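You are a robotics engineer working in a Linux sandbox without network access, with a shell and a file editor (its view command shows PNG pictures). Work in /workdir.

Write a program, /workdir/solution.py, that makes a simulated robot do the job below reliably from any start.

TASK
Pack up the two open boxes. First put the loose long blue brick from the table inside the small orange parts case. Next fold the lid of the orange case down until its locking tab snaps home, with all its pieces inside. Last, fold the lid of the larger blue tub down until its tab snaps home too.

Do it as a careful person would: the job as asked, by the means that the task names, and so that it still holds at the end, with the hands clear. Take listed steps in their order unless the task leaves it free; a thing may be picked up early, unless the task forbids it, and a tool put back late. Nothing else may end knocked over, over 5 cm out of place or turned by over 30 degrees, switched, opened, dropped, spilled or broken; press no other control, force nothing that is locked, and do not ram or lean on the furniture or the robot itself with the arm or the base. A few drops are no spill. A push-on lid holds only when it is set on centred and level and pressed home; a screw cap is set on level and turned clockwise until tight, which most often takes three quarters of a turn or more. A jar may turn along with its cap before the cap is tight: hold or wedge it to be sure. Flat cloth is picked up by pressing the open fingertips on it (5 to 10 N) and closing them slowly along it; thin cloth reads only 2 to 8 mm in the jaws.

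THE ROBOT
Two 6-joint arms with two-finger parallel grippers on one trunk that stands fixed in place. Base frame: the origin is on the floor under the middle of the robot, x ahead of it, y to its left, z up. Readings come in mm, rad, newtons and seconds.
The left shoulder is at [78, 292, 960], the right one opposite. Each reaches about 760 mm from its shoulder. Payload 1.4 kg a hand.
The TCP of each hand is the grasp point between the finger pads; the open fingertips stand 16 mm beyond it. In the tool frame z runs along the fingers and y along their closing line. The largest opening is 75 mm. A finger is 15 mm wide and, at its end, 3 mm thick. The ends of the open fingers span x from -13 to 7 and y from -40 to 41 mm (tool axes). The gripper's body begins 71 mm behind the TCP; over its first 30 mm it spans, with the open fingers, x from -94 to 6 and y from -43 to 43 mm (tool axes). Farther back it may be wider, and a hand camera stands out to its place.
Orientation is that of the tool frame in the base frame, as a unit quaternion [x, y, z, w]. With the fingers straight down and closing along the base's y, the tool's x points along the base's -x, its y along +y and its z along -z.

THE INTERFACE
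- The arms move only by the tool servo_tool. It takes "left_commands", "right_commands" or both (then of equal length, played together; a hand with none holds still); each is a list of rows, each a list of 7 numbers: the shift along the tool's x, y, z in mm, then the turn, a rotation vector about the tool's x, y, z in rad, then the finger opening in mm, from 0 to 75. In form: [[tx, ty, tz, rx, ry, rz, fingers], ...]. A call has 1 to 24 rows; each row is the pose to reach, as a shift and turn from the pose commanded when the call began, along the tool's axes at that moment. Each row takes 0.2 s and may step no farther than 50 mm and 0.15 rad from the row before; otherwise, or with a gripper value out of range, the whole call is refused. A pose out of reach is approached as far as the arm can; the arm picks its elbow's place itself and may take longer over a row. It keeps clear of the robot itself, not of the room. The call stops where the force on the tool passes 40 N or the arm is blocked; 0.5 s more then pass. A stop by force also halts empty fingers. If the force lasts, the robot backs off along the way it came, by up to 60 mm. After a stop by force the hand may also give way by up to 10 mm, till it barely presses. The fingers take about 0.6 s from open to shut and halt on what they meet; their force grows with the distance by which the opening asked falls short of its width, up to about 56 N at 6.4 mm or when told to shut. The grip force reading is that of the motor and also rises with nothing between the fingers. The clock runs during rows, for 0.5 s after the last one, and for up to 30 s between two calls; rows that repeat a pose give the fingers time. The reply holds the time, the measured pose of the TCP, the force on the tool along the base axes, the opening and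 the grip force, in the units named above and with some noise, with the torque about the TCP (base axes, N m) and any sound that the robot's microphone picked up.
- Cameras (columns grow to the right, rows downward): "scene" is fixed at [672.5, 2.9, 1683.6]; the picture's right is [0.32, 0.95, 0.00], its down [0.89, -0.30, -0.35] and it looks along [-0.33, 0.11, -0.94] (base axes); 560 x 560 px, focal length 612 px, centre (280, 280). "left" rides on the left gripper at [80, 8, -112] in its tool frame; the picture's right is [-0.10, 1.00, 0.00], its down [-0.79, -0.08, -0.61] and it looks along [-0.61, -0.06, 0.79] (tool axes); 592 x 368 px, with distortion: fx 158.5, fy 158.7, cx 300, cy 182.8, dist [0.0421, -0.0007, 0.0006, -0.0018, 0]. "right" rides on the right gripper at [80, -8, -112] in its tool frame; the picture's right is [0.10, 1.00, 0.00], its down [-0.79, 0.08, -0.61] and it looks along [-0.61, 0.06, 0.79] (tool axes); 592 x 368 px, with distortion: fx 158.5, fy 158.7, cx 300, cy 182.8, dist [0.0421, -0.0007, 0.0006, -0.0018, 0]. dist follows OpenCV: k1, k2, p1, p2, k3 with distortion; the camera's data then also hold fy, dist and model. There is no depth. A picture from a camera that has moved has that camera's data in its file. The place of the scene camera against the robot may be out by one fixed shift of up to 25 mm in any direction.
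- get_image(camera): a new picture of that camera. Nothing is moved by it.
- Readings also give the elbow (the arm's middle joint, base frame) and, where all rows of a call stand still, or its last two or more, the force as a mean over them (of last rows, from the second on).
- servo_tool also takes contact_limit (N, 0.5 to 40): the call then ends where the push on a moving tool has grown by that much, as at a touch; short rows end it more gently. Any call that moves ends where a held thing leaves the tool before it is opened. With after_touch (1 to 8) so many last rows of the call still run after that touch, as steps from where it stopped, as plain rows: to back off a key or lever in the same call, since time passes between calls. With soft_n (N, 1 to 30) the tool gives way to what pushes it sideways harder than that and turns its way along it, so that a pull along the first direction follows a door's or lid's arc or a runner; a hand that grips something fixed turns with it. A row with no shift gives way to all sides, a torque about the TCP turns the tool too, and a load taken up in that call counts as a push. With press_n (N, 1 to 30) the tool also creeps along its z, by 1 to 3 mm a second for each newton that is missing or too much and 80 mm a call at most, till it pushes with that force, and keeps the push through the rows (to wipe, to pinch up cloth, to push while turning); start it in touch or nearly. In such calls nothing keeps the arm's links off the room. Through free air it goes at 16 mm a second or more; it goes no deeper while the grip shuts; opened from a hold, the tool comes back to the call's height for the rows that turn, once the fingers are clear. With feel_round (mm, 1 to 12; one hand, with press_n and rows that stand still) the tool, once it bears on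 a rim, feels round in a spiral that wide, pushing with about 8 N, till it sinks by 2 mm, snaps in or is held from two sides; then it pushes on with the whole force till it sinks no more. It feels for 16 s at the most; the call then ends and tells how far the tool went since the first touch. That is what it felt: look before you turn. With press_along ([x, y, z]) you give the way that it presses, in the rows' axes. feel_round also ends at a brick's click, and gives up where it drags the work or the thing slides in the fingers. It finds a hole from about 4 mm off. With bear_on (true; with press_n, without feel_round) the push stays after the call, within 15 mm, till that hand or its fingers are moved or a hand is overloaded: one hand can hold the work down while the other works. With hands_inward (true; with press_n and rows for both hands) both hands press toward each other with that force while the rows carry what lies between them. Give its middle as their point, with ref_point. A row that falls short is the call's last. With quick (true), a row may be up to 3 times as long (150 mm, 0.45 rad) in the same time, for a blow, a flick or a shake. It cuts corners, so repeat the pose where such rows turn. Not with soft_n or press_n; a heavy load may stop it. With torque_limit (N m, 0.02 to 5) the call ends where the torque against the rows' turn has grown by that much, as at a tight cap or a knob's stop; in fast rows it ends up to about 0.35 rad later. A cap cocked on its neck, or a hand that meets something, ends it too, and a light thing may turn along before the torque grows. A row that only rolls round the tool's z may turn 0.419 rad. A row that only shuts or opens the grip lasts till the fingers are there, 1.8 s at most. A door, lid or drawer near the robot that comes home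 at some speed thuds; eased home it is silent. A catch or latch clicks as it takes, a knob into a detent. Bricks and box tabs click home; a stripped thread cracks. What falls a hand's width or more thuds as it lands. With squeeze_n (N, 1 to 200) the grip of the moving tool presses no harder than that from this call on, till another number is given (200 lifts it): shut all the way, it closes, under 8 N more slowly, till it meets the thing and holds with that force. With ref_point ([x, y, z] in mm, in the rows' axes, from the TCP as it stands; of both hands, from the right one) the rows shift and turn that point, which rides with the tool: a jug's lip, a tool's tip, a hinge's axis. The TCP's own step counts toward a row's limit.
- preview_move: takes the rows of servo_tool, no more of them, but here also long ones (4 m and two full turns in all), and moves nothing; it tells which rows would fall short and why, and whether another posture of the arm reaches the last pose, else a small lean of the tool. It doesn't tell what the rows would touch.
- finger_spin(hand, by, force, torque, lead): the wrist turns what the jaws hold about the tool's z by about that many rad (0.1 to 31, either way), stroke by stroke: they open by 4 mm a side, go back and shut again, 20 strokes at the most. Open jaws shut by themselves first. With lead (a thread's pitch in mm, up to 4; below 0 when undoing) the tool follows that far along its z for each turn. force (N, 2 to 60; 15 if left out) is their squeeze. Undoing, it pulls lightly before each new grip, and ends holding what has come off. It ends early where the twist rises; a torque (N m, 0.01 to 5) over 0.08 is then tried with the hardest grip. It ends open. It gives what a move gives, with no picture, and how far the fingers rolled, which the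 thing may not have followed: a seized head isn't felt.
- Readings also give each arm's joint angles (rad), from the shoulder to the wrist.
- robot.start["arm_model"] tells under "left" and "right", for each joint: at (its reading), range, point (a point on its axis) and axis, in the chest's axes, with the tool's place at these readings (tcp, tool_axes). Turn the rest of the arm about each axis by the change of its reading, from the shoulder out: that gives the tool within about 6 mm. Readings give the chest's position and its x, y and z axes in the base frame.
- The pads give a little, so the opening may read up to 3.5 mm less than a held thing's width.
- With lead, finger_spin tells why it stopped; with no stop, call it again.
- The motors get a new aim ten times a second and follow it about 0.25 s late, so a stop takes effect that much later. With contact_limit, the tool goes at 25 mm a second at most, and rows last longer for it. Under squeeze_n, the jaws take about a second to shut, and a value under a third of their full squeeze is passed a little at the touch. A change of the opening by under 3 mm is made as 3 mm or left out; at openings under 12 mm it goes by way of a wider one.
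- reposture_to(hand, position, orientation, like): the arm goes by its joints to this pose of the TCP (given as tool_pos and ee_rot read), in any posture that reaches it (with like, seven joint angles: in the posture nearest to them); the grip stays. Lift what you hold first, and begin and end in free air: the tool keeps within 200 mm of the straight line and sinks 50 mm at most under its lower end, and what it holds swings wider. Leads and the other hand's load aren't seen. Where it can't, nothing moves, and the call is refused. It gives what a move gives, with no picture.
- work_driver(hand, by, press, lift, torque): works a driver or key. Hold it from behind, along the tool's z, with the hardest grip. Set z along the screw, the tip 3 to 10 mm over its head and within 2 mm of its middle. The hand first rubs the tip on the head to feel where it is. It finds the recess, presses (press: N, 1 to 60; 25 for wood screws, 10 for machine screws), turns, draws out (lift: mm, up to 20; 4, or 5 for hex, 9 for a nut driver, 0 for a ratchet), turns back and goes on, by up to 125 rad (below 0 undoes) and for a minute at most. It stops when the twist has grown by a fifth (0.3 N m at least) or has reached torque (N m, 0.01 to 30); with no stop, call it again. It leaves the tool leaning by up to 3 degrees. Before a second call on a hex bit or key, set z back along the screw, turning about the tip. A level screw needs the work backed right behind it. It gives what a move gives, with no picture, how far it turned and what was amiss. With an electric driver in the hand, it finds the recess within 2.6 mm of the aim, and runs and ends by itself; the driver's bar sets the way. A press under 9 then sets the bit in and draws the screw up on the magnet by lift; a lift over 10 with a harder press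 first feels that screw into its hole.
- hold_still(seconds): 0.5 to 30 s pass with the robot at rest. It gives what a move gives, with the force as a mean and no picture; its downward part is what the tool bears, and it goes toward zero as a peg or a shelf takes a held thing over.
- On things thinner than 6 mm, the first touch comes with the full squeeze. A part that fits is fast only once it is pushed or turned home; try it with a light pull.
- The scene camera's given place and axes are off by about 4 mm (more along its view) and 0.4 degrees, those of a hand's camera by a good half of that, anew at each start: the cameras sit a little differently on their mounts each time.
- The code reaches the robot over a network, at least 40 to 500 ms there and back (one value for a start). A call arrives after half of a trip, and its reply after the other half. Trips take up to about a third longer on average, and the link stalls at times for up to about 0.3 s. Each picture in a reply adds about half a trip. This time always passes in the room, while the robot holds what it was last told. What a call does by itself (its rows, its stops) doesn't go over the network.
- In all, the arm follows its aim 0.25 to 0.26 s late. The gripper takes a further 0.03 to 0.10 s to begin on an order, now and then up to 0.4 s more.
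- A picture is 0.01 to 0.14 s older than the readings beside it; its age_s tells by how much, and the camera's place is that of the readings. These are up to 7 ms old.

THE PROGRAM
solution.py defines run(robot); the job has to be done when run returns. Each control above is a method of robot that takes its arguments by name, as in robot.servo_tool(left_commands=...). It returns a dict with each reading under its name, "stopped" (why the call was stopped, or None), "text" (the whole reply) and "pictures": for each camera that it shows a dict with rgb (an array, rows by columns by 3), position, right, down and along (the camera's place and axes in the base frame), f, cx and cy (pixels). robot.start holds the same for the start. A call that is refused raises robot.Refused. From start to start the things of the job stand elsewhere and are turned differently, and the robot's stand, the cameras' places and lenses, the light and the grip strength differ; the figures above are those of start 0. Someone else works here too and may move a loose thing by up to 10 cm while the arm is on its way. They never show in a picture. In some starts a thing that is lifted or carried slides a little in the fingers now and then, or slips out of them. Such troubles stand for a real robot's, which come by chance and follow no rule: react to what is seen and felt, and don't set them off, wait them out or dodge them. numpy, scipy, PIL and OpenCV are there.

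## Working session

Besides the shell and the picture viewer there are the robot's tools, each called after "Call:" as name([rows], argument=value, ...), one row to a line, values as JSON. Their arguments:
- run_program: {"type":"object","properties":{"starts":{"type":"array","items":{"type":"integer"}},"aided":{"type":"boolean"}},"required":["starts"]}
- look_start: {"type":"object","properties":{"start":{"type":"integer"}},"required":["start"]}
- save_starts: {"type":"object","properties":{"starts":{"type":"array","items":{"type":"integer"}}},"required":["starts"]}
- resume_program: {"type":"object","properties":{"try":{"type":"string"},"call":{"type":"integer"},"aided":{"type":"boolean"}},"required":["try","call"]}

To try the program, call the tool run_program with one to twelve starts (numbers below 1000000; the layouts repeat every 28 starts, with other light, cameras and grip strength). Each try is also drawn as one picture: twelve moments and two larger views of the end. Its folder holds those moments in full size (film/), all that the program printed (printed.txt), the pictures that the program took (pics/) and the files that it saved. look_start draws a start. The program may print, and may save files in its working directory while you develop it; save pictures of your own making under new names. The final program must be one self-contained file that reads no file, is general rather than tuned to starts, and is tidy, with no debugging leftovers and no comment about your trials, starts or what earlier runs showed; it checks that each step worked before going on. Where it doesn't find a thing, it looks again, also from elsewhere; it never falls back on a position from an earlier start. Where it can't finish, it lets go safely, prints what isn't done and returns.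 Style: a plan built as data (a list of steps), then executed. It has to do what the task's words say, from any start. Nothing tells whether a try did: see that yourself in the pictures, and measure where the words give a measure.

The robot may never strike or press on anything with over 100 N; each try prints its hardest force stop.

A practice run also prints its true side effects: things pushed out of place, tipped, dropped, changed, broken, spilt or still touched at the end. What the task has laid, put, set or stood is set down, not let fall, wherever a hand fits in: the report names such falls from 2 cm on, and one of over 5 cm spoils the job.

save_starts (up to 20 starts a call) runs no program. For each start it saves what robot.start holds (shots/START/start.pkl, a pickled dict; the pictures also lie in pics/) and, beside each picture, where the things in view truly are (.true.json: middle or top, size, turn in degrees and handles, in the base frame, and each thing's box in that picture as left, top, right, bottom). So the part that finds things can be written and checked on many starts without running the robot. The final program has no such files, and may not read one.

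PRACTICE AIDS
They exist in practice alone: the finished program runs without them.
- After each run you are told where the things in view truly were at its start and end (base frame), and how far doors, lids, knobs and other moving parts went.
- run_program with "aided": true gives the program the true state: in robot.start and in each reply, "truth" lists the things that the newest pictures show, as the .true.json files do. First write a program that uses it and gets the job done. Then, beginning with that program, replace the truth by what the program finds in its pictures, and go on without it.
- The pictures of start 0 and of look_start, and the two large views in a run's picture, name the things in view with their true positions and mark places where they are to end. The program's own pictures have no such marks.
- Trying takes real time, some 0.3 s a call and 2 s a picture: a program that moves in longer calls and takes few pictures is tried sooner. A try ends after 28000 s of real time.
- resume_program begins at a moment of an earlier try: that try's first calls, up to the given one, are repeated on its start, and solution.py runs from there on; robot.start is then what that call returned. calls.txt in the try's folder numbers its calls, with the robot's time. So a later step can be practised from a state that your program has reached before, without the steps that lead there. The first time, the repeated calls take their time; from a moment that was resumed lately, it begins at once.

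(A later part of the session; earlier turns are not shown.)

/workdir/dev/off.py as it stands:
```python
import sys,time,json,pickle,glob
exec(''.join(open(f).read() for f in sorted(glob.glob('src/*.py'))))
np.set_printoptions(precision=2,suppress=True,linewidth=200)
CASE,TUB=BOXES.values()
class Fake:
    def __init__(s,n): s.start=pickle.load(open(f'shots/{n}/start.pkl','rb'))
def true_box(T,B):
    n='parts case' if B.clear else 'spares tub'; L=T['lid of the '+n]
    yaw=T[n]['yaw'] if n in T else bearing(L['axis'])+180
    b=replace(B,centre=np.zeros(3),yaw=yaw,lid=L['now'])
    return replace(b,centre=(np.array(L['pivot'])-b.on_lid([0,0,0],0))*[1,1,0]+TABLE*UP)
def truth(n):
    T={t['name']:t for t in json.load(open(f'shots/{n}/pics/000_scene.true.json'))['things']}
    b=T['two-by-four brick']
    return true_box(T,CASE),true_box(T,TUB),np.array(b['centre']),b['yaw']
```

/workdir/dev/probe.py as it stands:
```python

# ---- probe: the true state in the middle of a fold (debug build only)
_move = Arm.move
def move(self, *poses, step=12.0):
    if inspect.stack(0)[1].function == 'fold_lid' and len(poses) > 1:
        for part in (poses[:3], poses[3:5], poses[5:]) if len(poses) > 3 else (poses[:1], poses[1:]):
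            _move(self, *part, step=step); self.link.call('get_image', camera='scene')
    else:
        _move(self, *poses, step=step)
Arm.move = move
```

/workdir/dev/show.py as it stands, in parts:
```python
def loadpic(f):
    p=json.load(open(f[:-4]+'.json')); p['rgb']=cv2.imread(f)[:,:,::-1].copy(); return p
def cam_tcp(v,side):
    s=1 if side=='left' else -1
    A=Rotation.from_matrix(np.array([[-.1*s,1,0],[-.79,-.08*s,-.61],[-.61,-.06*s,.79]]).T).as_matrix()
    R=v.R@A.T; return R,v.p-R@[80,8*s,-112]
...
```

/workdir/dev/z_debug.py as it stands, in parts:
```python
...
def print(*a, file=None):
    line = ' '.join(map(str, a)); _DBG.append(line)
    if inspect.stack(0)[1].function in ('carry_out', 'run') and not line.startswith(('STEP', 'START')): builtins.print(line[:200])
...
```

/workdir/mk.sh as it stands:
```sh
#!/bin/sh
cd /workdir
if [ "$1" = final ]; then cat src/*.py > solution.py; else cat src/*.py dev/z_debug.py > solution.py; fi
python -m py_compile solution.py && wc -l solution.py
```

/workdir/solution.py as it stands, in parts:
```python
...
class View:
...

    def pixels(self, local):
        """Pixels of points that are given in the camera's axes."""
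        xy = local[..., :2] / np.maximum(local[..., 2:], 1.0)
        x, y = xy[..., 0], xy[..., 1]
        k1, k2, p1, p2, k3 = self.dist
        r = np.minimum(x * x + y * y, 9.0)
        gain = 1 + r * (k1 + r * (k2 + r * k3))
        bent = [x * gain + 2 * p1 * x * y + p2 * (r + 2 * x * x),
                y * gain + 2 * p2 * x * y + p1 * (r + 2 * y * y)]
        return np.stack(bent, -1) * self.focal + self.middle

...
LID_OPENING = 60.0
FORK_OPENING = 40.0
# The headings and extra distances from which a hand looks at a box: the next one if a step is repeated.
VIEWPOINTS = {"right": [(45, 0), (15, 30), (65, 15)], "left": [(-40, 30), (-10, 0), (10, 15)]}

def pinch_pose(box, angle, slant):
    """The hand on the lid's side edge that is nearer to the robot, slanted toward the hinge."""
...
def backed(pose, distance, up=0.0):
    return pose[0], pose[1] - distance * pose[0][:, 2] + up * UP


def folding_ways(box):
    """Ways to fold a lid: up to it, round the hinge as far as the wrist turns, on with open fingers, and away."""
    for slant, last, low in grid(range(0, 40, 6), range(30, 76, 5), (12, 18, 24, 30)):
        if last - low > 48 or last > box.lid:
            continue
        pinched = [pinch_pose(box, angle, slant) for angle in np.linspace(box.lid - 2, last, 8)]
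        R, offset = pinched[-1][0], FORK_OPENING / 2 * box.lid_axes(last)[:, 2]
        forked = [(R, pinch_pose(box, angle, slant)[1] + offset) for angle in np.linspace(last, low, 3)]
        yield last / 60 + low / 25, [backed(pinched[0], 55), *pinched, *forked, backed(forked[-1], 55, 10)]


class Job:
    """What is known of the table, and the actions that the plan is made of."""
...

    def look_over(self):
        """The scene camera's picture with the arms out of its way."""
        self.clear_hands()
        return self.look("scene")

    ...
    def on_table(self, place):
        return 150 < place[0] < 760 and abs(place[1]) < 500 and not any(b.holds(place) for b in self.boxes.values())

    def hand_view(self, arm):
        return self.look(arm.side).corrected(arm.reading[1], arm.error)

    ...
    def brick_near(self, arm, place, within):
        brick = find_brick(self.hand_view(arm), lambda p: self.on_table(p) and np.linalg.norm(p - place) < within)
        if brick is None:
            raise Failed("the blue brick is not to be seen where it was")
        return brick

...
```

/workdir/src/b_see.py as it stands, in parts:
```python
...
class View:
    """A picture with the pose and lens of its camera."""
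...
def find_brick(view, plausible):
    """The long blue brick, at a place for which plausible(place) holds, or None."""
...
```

```bash
cd /workdir && cp /tmp/final_v1.py solution.py; for d in runs/015_*; do echo $d; grep 'PIC scene' $d/debug.txt | sed 's/ brick=.*//; s/PIC scene //; s/look_over//' | cut -c1-130; done
```

```text
runs/015_start28000
  4 survey> case=[577, -125, 782],48,0 lid=115  tub=[553, 295, 798],-135,0 lid=115
 50 fold_lid case=[578, -122, 783],49,1 lid=77.5 lid=115
 52 fold_lid case=[580, -120, 784],50,2 lid=54.3 lid=115
 54 fold_lid case=[581, -117, 785],52,2 lid=31 lid=115
 56 fold_lid case=[580, -117, 782],51,0 lid=27.9 lid=115
 58 fold_lid case=[580, -117, 782],51,0 lid=24.7 lid=115
 62 fold_lid> case=[580, -118, 782],51,0 lid=2.6  tub=[553, 295, 798],-135,0 lid=115
 88 fold_lid case=[583, -117, 782],51,0 lid=-0  tub=[546, 300, 799],-135,0 lid=79.7
 90 fold_lid case=[583, -117, 782],51,0 lid=-0  tub=[542, 299, 798],-134,0 lid=54.7
 92 fold_lid case=[583, -117, 782],51,0 lid=-0  tub=[545, 300, 798],-134,0 lid=30.1
 94 fold_lid case=[583, -117, 782],51,0 lid=-0  tub=[545, 300, 798],-134,0 lid=20.2
 96 fold_lid case=[583, -117, 782],51,0 lid=-0  tub=[545, 300, 798],-134,0 lid=13.1
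101 fold_lid> case=[583, -117, 782],51,0 lid=-0  tub=[542, 297, 798],-132,0 lid=2.6
runs/015_start42019
  4 survey> case=[603, -229, 782],41,0 lid=115  tub=[588, 189, 798],-135,0 lid=115
 47 fold_lid case=[606, -230, 783],41,0 lid=84.5 lid=115
 49 fold_lid case=[610, -229, 784],40,2 lid=67.2 lid=115
 51 fold_lid case=[614, -230, 784],41,2 lid=48.1 lid=115
 53 fold_lid case=[614, -231, 782],40,0 lid=42.9 lid=115
 55 fold_lid case=[614, -231, 782],40,0 lid=24.6 lid=115
 59 fold_lid> case=[613, -232, 782],40,0 lid=2.6  tub=[591, 188, 798],-133,0 lid=115
 82 fold_lid case=[616, -232, 782],40,0 lid=-0  tub=[593, 192, 798],-133,0 lid=78.1
 84 fold_lid case=[616, -232, 782],40,0 lid=-0  tub=[595, 193, 798],-133,0 lid=54
 86 fold_lid case=[616, -232, 782],40,0 lid=-0  tub=[600, 194, 798],-133,0 lid=29.7
 88 fold_lid case=[616, -232, 782],40,0 lid=-0  tub=[600, 193, 798],-133,0 lid=20.7
 90 fold_lid case=[616, -232, 782],40,0 lid=-0  tub=[600, 193, 798],-133,0 lid=13.8
 94 fold_lid> case=[616, -232, 782],40,0 lid=-0  tub=[598, 192, 798],-132,0 lid=2.6
runs/015_start840018
  5 survey> case=[554, -126, 782],56,0 lid=115  tub=[553, 295, 798],-135,0 lid=115
 43 fold_lid case=[559, -129, 785],55,2 lid=81.7 lid=115
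 45 fold_lid case=[565, -128, 788],54,4 lid=61.9 lid=115
 47 fold_lid case=[569, -127, 789],53,5 lid=40.6 lid=115
 49 fold_lid case=[569, -126, 782],53,0 lid=35.2 lid=115
 51 fold_lid case=[569, -126, 782],53,0 lid=28.2 lid=115
 55 fold_lid> case=[569, -126, 782],53,0 lid=2.6  tub=[553, 295, 798],-135,0 lid=115
 79 fold_lid case=[574, -125, 782],53,0 lid=-0  tub=[555, 298, 799],-135,0 lid=78.8
 81 fold_lid case=[574, -125, 782],53,0 lid=-0  tub=[558, 298, 799],-135,0 lid=54.5
 83 fold_lid case=[574, -125, 782],53,0 lid=-0  tub=[561, 299, 798],-136,0 lid=30.3
 85 fold_lid case=[574, -125, 782],53,0 lid=-0  tub=[562, 297, 798],-135,0 lid=21.4
 87 fold_lid case=[574, -125, 782],53,0 lid=-0  tub=[562, 297, 798],-135,0 lid=12.6
 92 fold_lid> case=[574, -125, 782],53,0 lid=-0  tub=[560, 295, 798],-134,0 lid=2.6
```

```bash
cd /workdir && python - <<'E'
from dev.ed import *
sub(D,'''        pinched = [pinch_pose(box, angle, slant) for angle in np.linspace(box.lid - 2, last, 8)]
''','''        pinched = [backed(pinch_pose(box, angle, slant), 0, -sink)
                   for angle, sink in np.linspace((box.lid - 2, 0), (last, BEAR_DOWN), 8)]
''')
sub(D,'''FORK_OPENING = 40.0
''','''FORK_OPENING = 40.0
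BEAR_DOWN = 8.0  # how far the hand aims below a lid's arc, so that it does not lift the box
''')
E
python dev/dry.py 2>&1 | grep -o '^[0-9]* \|fold([^)]*)\|FAILED.*\|!route[0-9]*' | tr '\n' ' ' | sed 's/fold//g'; ./mk.sh; cat dev/probe.py >> solution.py
```

```text
0  (25,13 g20 s0.5) (27,8 g19) 1  (57,7 g16 s0.4) (27,8 g19) 2  (63,13 g18 s0.2) (27,8 g19) 3  (63,13 g25 s0.4) (27,8 g19) 4  (57,7 g16 s0.3) (27,8 g19) 5  (63,13 g25 s0.9) (27,8 g19) 6  !route19 (57,7 g17 s0.6) (27,8 g19) 7  (63,13 g25 s0.4) (27,8 g19) 8  (52,7 g16 s0.4) (27,8 g19) 9  (52,7 g16 s0.4) (27,8 g19) 10  (57,7 g16 s0.3) (27,8 g19) 11  (57,7 g16 s0.5) (27,8 g19) 12  (25,13 g20 s0.9) (27,8 g19) 13  (63,13 g25 s0.4) (27,8 g19) 14  (25,13 g20 s0.3) (27,8 g19) 15  !route15 (52,7 g16 s0.1) (27,8 g18) 16  (68,19 g33 s0.6) (27,8 g19) 17  (52,7 g16 s0.4) (27,8 g19) 18  (36,13 g23 s0.9) (27,8 g19) 19  (36,13 g23 s0.5) (27,8 g19) 20  (57,7 g16 s0.3) (27,8 g19) 21  (25,13 g20 s0.6) (27,8 g19) 22  (52,7 g16 s0.4) (27,8 g19) 23  (52,7 g16 s0.4) (27,8 g19) 24  (57,7 g16 s0.3) (27,8 g19) 25  (57,7 g16 s0.3) (27,8 g19) 26  (63,13 g25 s0.9) (27,8 g18) 27  (52,7 g16 s0.2) (27,8 g18) 1335 solution.py
```

Call:
run_program(starts=[840018,42019,19609,75], aided=true)

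```text
start 840018: the program ran to its end; ended at 210 s after 108 calls; force stops 0; side effects: none; picture: runs/016_start840018/film.png
truly, at the start (base frame, mm): two-by-four brick middle [338.0, 38.0, 766.0], turned 118.0 degrees; parts case middle [554.0, -126.0, 782.0], turned 56.0 degrees; lid of the parts case middle [487.0, -80.0, 857.0], turned to 115.0 degrees (shut 0.0, open 115.0); lid of the spares tub middle [631.0, 218.0, 907.0], turned to 115.0 degrees (shut 0.0, open 115.0); empty parts bag middle [456.0, -46.0, 762.0], its own corners [[375.0, -51.0, 761.0], [440.0, -126.0, 760.0], [536.0, -40.0, 763.0], [474.0, 32.0, 761.0]], 100% lying open; one-by-four brick middle [508.0, -162.0, 770.0], turned 140.0 degrees; one-by-four brick middle [513.0, -150.0, 770.0], turned 148.0 degrees; two-by-two brick middle [520.0, -127.0, 770.0], turned 71.0 degrees; two-by-four plate middle [544.0, -165.0, 766.0], turned 61.0 degrees; two-by-two brick middle [555.0, -190.0, 770.0], turned 136.0 degrees; one-by-two brick middle [573.0, -166.0, 770.0], turned 81.0 degrees; spares tub middle [553.0, 295.0, 798.0], turned -135.0 degrees
truly, at the end (base frame, mm): two-by-four brick middle [594.0, -103.0, 770.0], turned 53.0 degrees; parts case middle [569.0, -130.0, 782.0], turned 52.0 degrees; lid of the parts case middle [573.0, -133.0, 802.0], turned to -0.0 degrees (shut 0.0, open 115.0); lid of the spares tub middle [558.0, 299.0, 834.0], turned to -0.0 degrees (shut 0.0, open 115.0); spares tub middle [562.0, 296.0, 798.0], turned -134.0 degrees; one-by-four brick middle [521.0, -162.0, 770.0], turned 138.0 degrees; one-by-four brick middle [528.0, -151.0, 770.0], turned 146.0 degrees; two-by-two brick middle [567.0, -192.0, 770.0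], turned 134.0 degrees; two-by-four plate middle [557.0, -167.0, 766.0], turned 58.0 degrees; two-by-two brick middle [535.0, -128.0, 770.0], turned 69.0 degrees
truly, parts that move: lid of the parts case turns from 0 (shut) to 115 (open) degrees: 115 at the start, -0 to 115 on the way, -0 at the end; lid of the spares tub turns from 0 (shut) to 115 (open) degrees: 115 at the start, -0 to 115 on the way, -0 at the end
The blue brick is in the orange case, and both boxes are snapped shut.

start 42019: the program ran to its end; ended at 192 s after 103 calls; force stops 1, the hardest at 40 N; side effects: none; picture: runs/016_start42019/film.png
truly, at the start (base frame, mm): two-by-four brick middle [549.0, -2.0, 766.0], turned 87.0 degrees; parts case middle [603.0, -229.0, 782.0], turned 41.0 degrees; lid of the parts case middle [550.0, -168.0, 857.0], turned to 115.0 degrees (shut 0.0, open 115.0); lid of the spares tub middle [666.0, 112.0, 907.0], turned to 115.0 degrees (shut 0.0, open 115.0); empty parts bag middle [491.0, -152.0, 762.0], its own corners [[410.0, -157.0, 761.0], [475.0, -232.0, 760.0], [572.0, -146.0, 763.0], [509.0, -73.0, 761.0]], 100% lying open; one-by-four brick middle [549.0, -253.0, 770.0], turned 125.0 degrees; one-by-four brick middle [558.0, -243.0, 770.0], turned 133.0 degrees; two-by-two brick middle [570.0, -222.0, 770.0], turned 56.0 degrees; two-by-four plate middle [584.0, -265.0, 766.0], turned 46.0 degrees; two-by-two brick middle [588.0, -292.0, 770.0], turned 121.0 degrees; one-by-two brick middle [612.0, -273.0, 770.0], turned 66.0 degrees; spares tub middle [588.0, 189.0, 798.0], turned -135.0 degrees
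truly, at the end (base frame, mm): two-by-four brick middle [660.0, -205.0, 770.0], turned 130.0 degrees; parts case middle [619.0, -230.0, 782.0], turned 40.0 degrees; lid of the parts case middle [622.0, -234.0, 802.0], turned to -0.0 degrees (shut 0.0, open 115.0); lid of the spares tub middle [600.0, 191.0, 834.0], turned to -0.0 degrees (shut 0.0, open 115.0); one-by-four brick middle [566.0, -253.0, 770.0], turned 124.0 degrees; one-by-four brick middle [575.0, -243.0, 770.0], turned 132.0 degrees; empty parts bag middle [491.0, -152.0, 762.0], its own corners [[410.0, -157.0, 761.0], [475.0, -232.0, 760.0], [572.0, -146.0, 763.0], [509.0, -73.0, 761.0]], 100% lying open; two-by-two brick middle [605.0, -292.0, 770.0], turned 120.0 degrees; two-by-four plate middle [600.0, -265.0, 766.0], turned 46.0 degrees; two-by-two brick middle [587.0, -223.0, 770.0], turned 56.0 degrees; one-by-two brick middle [629.0, -272.0, 770.0], turned 65.0 degrees; spares tub middle [604.0, 188.0, 798.0], turned -133.0 degrees
truly, parts that move: lid of the parts case turns from 0 (shut) to 115 (open) degrees: 115 at the start, -0 to 115 on the way, -0 at the end; lid of the spares tub turns from 0 (shut) to 115 (open) degrees: 115 at the start, -0 to 115 on the way, -0 at the end
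The blue brick is in the orange case, and both boxes are snapped shut.

start 19609: the program ran to its end; ended at 236 s after 108 calls; force stops 0; side effects: none; picture: runs/016_start19609/film.png
truly, at the start (base frame, mm): two-by-four brick middle [443.0, 137.0, 766.0], turned -152.0 degrees; parts case middle [610.0, -185.0, 782.0], turned -135.0 degrees; lid of the parts case middle [667.0, -243.0, 857.0], turned to 115.0 degrees (shut 0.0, open 115.0); lid of the spares tub middle [666.0, 183.0, 907.0], turned to 115.0 degrees (shut 0.0, open 115.0); empty parts bag middle [491.0, -81.0, 762.0], its own corners [[410.0, -86.0, 761.0], [475.0, -161.0, 760.0], [572.0, -75.0, 763.0], [509.0, -3.0, 761.0]], 100% lying open; one-by-two brick middle [598.0, -143.0, 770.0], turned -110.0 degrees; two-by-two brick middle [620.0, -122.0, 770.0], turned -55.0 degrees; two-by-four plate middle [627.0, -148.0, 766.0], turned -130.0 degrees; two-by-two brick middle [644.0, -191.0, 770.0], turned -120.0 degrees; one-by-four brick middle [654.0, -169.0, 770.0], turned -43.0 degrees; one-by-four brick middle [662.0, -158.0, 770.0], turned -51.0 degrees; spares tub middle [588.0, 260.0, 798.0], turned -135.0 degrees
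truly, at the end (base frame, mm): two-by-four brick middle [602.0, -211.0, 770.0], turned -135.0 degrees; parts case middle [623.0, -187.0, 782.0], turned -134.0 degrees; lid of the parts case middle [620.0, -183.0, 802.0], turned to -0.0 degrees (shut 0.0, open 115.0); lid of the spares tub middle [590.0, 263.0, 834.0], turned to -0.0 degrees (shut 0.0, open 115.0); spares tub middle [593.0, 260.0, 798.0], turned -134.0 degrees
truly, parts that move: lid of the parts case turns from 0 (shut) to 115 (open) degrees: 115 at the start, -0 to 115 on the way, -0 at the end; lid of the spares tub turns from 0 (shut) to 115 (open) degrees: 115 at the start, -0 to 115 on the way, -0 at the end
The blue brick is in the orange case, and both boxes are snapped shut.

start 75: the program ran to its end; ended at 194 s after 108 calls; force stops 0; side effects: none; picture: runs/016_start75/film.png
truly, at the start (base frame, mm): two-by-four brick middle [549.0, -2.0, 766.0], turned 87.0 degrees; parts case middle [603.0, -229.0, 782.0], turned 41.0 degrees; lid of the parts case middle [550.0, -168.0, 857.0], turned to 115.0 degrees (shut 0.0, open 115.0); lid of the spares tub middle [666.0, 112.0, 907.0], turned to 115.0 degrees (shut 0.0, open 115.0); empty parts bag middle [491.0, -152.0, 762.0], its own corners [[410.0, -157.0, 761.0], [475.0, -232.0, 760.0], [572.0, -146.0, 763.0], [509.0, -73.0, 761.0]], 100% lying open; one-by-four brick middle [549.0, -253.0, 770.0], turned 125.0 degrees; one-by-four brick middle [558.0, -243.0, 770.0], turned 133.0 degrees; two-by-two brick middle [570.0, -222.0, 770.0], turned 56.0 degrees; two-by-four plate middle [584.0, -265.0, 766.0], turned 46.0 degrees; two-by-two brick middle [588.0, -292.0, 770.0], turned 121.0 degrees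; one-by-two brick middle [612.0, -273.0, 770.0], turned 66.0 degrees; spares tub middle [588.0, 189.0, 798.0], turned -135.0 degrees
truly, at the end (base frame, mm): two-by-four brick middle [654.0, -201.0, 770.0], turned 132.0 degrees; parts case middle [615.0, -228.0, 782.0], turned 41.0 degrees; lid of the parts case middle [618.0, -232.0, 802.0], turned to -0.0 degrees (shut 0.0, open 115.0); lid of the spares tub middle [605.0, 196.0, 834.0], turned to -0.0 degrees (shut 0.0, open 115.0); one-by-four brick middle [561.0, -251.0, 770.0], turned 125.0 degrees; one-by-four brick middle [569.0, -241.0, 770.0], turned 133.0 degrees; empty parts bag middle [491.0, -152.0, 762.0], its own corners [[410.0, -157.0, 761.0], [475.0, -232.0, 760.0], [572.0, -146.0, 763.0], [509.0, -73.0, 761.0]], 100% lying open; two-by-two brick middle [600.0, -290.0, 770.0], turned 121.0 degrees; two-by-four plate middle [596.0, -264.0, 766.0], turned 44.0 degrees; two-by-two brick middle [581.0, -220.0, 770.0], turned 56.0 degrees; one-by-two brick middle [625.0, -273.0, 770.0], turned 66.0 degrees
truly, parts that move: lid of the parts case turns from 0 (shut) to 115 (open) degrees: 115 at the start, -0 to 115 on the way, -0 at the end; lid of the spares tub turns from 0 (shut) to 115 (open) degrees: 115 at the start, -0 to 115 on the way, -0 at the end
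The blue brick is in the orange case, and both boxes are snapped shut.
```

```bash
cd /workdir && for d in runs/016_*; do echo $d; grep 'PIC scene' $d/debug.txt | sed 's/ brick=.*//; s/.*case=/c/; s/ lid=115$//; s/.*lid=-0  tub=/t/; s/, /,/g' | tr '\n' '|' | cut -c1-620; echo; done
```

```text
runs/016_start19609
c[610,-185,782],-135,0 lid=115  tub=[588,260,798],-135,0|c[610,-184,783],-136,0 lid=92.4|c[619,-183,784],-135,1 lid=74.6|c[626,-185,784],-135,1 lid=58.2|c[625,-186,782],-135,0 lid=49.5|c[625,-186,782],-135,0 lid=18|c[617,-188,782],-134,0 lid=2.6  tub=[588,260,798],-135,0|t[589,264,798],-135,0 lid=78.6|t[589,264,798],-135,0 lid=54.3|t[593,263,798],-135,0 lid=29.3|t[594,261,798],-134,0 lid=21.8|t[594,261,798],-134,0 lid=13.9|t[593,260,798],-134,0 lid=2.6|

runs/016_start42019
c[603,-229,782],41,0 lid=115  tub=[588,189,798],-135,0|c[608,-229,782],41,0 lid=84.1|c[612,-229,782],41,0 lid=64.6|c[617,-230,782],41,0 lid=45.6|c[616,-230,782],40,0 lid=42.9|c[616,-229,782],40,0 lid=24.6|c[616,-230,782],40,0 lid=2.6  tub=[591,188,798],-133,0|t[594,191,798],-134,0 lid=78.4|t[595,192,798],-133,0 lid=53.5|t[602,192,798],-134,0 lid=28.4|t[602,191,798],-133,0 lid=21|t[602,191,798],-133,0 lid=12|t[600,190,798],-132,0 lid=2.6|

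runs/016_start75
c[603,-229,782],41,0 lid=115  tub=[588,189,798],-135,0|c[607,-231,782],41,0 lid=84.4|c[610,-229,782],41,0 lid=65.1|c[613,-228,782],41,0 lid=45.6|c[613,-228,782],41,0 lid=44.1|c[612,-228,782],41,0 lid=24.4|c[612,-229,782],40,0 lid=2.6  tub=[594,187,798],-131,0|t[597,192,798],-131,0 lid=78.5|t[599,194,798],-130,0 lid=54.5|t[605,196,798],-130,0 lid=29.4|t[605,196,798],-130,0 lid=24.7|t[605,196,798],-130,0 lid=15.8|t[605,195,798],-130,0 lid=2.6|

runs/016_start840018
c[554,-126,782],56,0 lid=115  tub=[553,295,798],-135,0|c[559,-129,784],54,1 lid=80.8|c[565,-127,785],54,2 lid=58.9|c[570,-127,785],53,2 lid=36.4|c[569,-129,782],52,0 lid=36.4|c[569,-129,782],52,0 lid=28.8|c[569,-130,782],52,0 lid=2.6  tub=[553,295,798],-135,0|t[555,299,799],-135,0 lid=78.6|t[558,299,798],-135,0 lid=54.1|t[562,299,798],-136,0 lid=28.9|t[562,298,798],-135,0 lid=21.3|t[562,298,798],-135,0 lid=12.8|t[561,296,798],-134,0 lid=2.6|
```

```bash
cd /workdir && cat > /tmp/dark.py <<'E'
exec(open('dev/off.py').read())
_f=fit_brick; seen=[]
def fit_brick(*a):
    r=_f(*a); seen.append(round(float(r[0]),3)); return r
for s,ks in ((308023,('016','021','035','039')),(36417,('012','017','024','040','045'))):
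    for k in ks:
        p=loadpic(f'runs/014_start{s}/pics/{k}_right.png'); o=[]
        for gain in (1,2):
            q=dict(p,rgb=np.minimum(p['rgb']*float(gain),255)); v=View(q); seen.clear(); tcp=cam_tcp(v,'right')[1]
            b=find_brick(v,lambda x:np.linalg.norm((x-tcp)[:2])<70); o.append(f"{b and np.round(b.centre[:2])} {seen}")
        print(s,k,int(np.median(p['rgb'][80:200,230:360].max(axis=2))),*o)
E
python /tmp/dark.py
```

```text
Traceback (most recent call last):
  File "/tmp/dark.py", line 7, in <module>
    p=loadpic(f'runs/014_start{s}/pics/{k}_right.png'); o=[]
      ^^^^^^^
NameError: name 'loadpic' is not defined
```

```bash
cd /workdir && sed -i "1s/.*/exec(open('dev\/off.py').read()); exec(open('dev\/show.py').read())/" /tmp/dark.py && python /tmp/dark.py
```

```text
308023 016 83 [438.   6.] [0.015] [438.   6.] [0.015]
308023 021 76 None [] [439.   3.] [0.054]
308023 035 75 [439.   5.] [0.017] [439.   5.] [0.01]
308023 039 65 [440.   3.] [0.018] [441.   3.] [0.009]
36417 012 89 [453. 203.] [0.084, 0.082, 0.081] [453. 203.] [0.082, 0.081, 0.079]
36417 017 77 [455. 204.] [0.115, 0.113, 0.112] [456. 204.] [0.126, 0.124, 0.121]
36417 024 92 None [0.168, 0.172, 0.176] None []
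36417 040 85 [454. 202.] [0.067] None []
36417 045 85 [456. 202.] [0.091, 0.094, 0.098] None []
```

```bash
cd /workdir && python - <<'E'
from dev.ed import *
sub(B,'''    def pixels(self, local):''','''    def brightened(self):
        view = copy.copy(self)
        view.rgb = np.minimum(2 * self.rgb, 255)
        return view

    def pixels(self, local):''')
sub(D,'''        brick = find_brick(self.hand_view(arm), lambda p: self.on_table(p) and np.linalg.norm(p - place) < within)
''','''        def near(spot):
            return self.on_table(spot) and np.linalg.norm(spot - place) < within

        view = self.hand_view(arm)
        brick = find_brick(view, near) or find_brick(view.brightened(), near)  # it may lie in the hand's shadow
''')
E
cat > /tmp/dark2.py <<'E'
exec(open('dev/off.py').read()); exec(open('dev/show.py').read())
v=View(loadpic('runs/014_start308023/pics/021_right.png')); job=Job(Fake(23)); job.hand_view=lambda a:v
print(job.brick_near(None,np.array([438,6,765.]),40))
E
python /tmp/dark2.py; python dev/dry.py 2>&1 | grep -c 'F40$'; ./mk.sh final; grep -c 'open(\|pickle\|_DBG\|truth\b.*\[' solution.py; awk 'length>120' solution.py | wc -l; cp solution.py /tmp/final_v2.py; cp solution.py dev/final_v2.py; cp /tmp/final_v1.py dev/final_v1.py; md5sum solution.py
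```

```text
Brick(centre=array([438.5 ,   3.49, 765.  ]), yaw=np.float64(71.49059152262544), size=array([32., 16., 10.]))
28
1271 solution.py
0
0
e463357b6a528f7ce750dcd94f415a5b  solution.py
```

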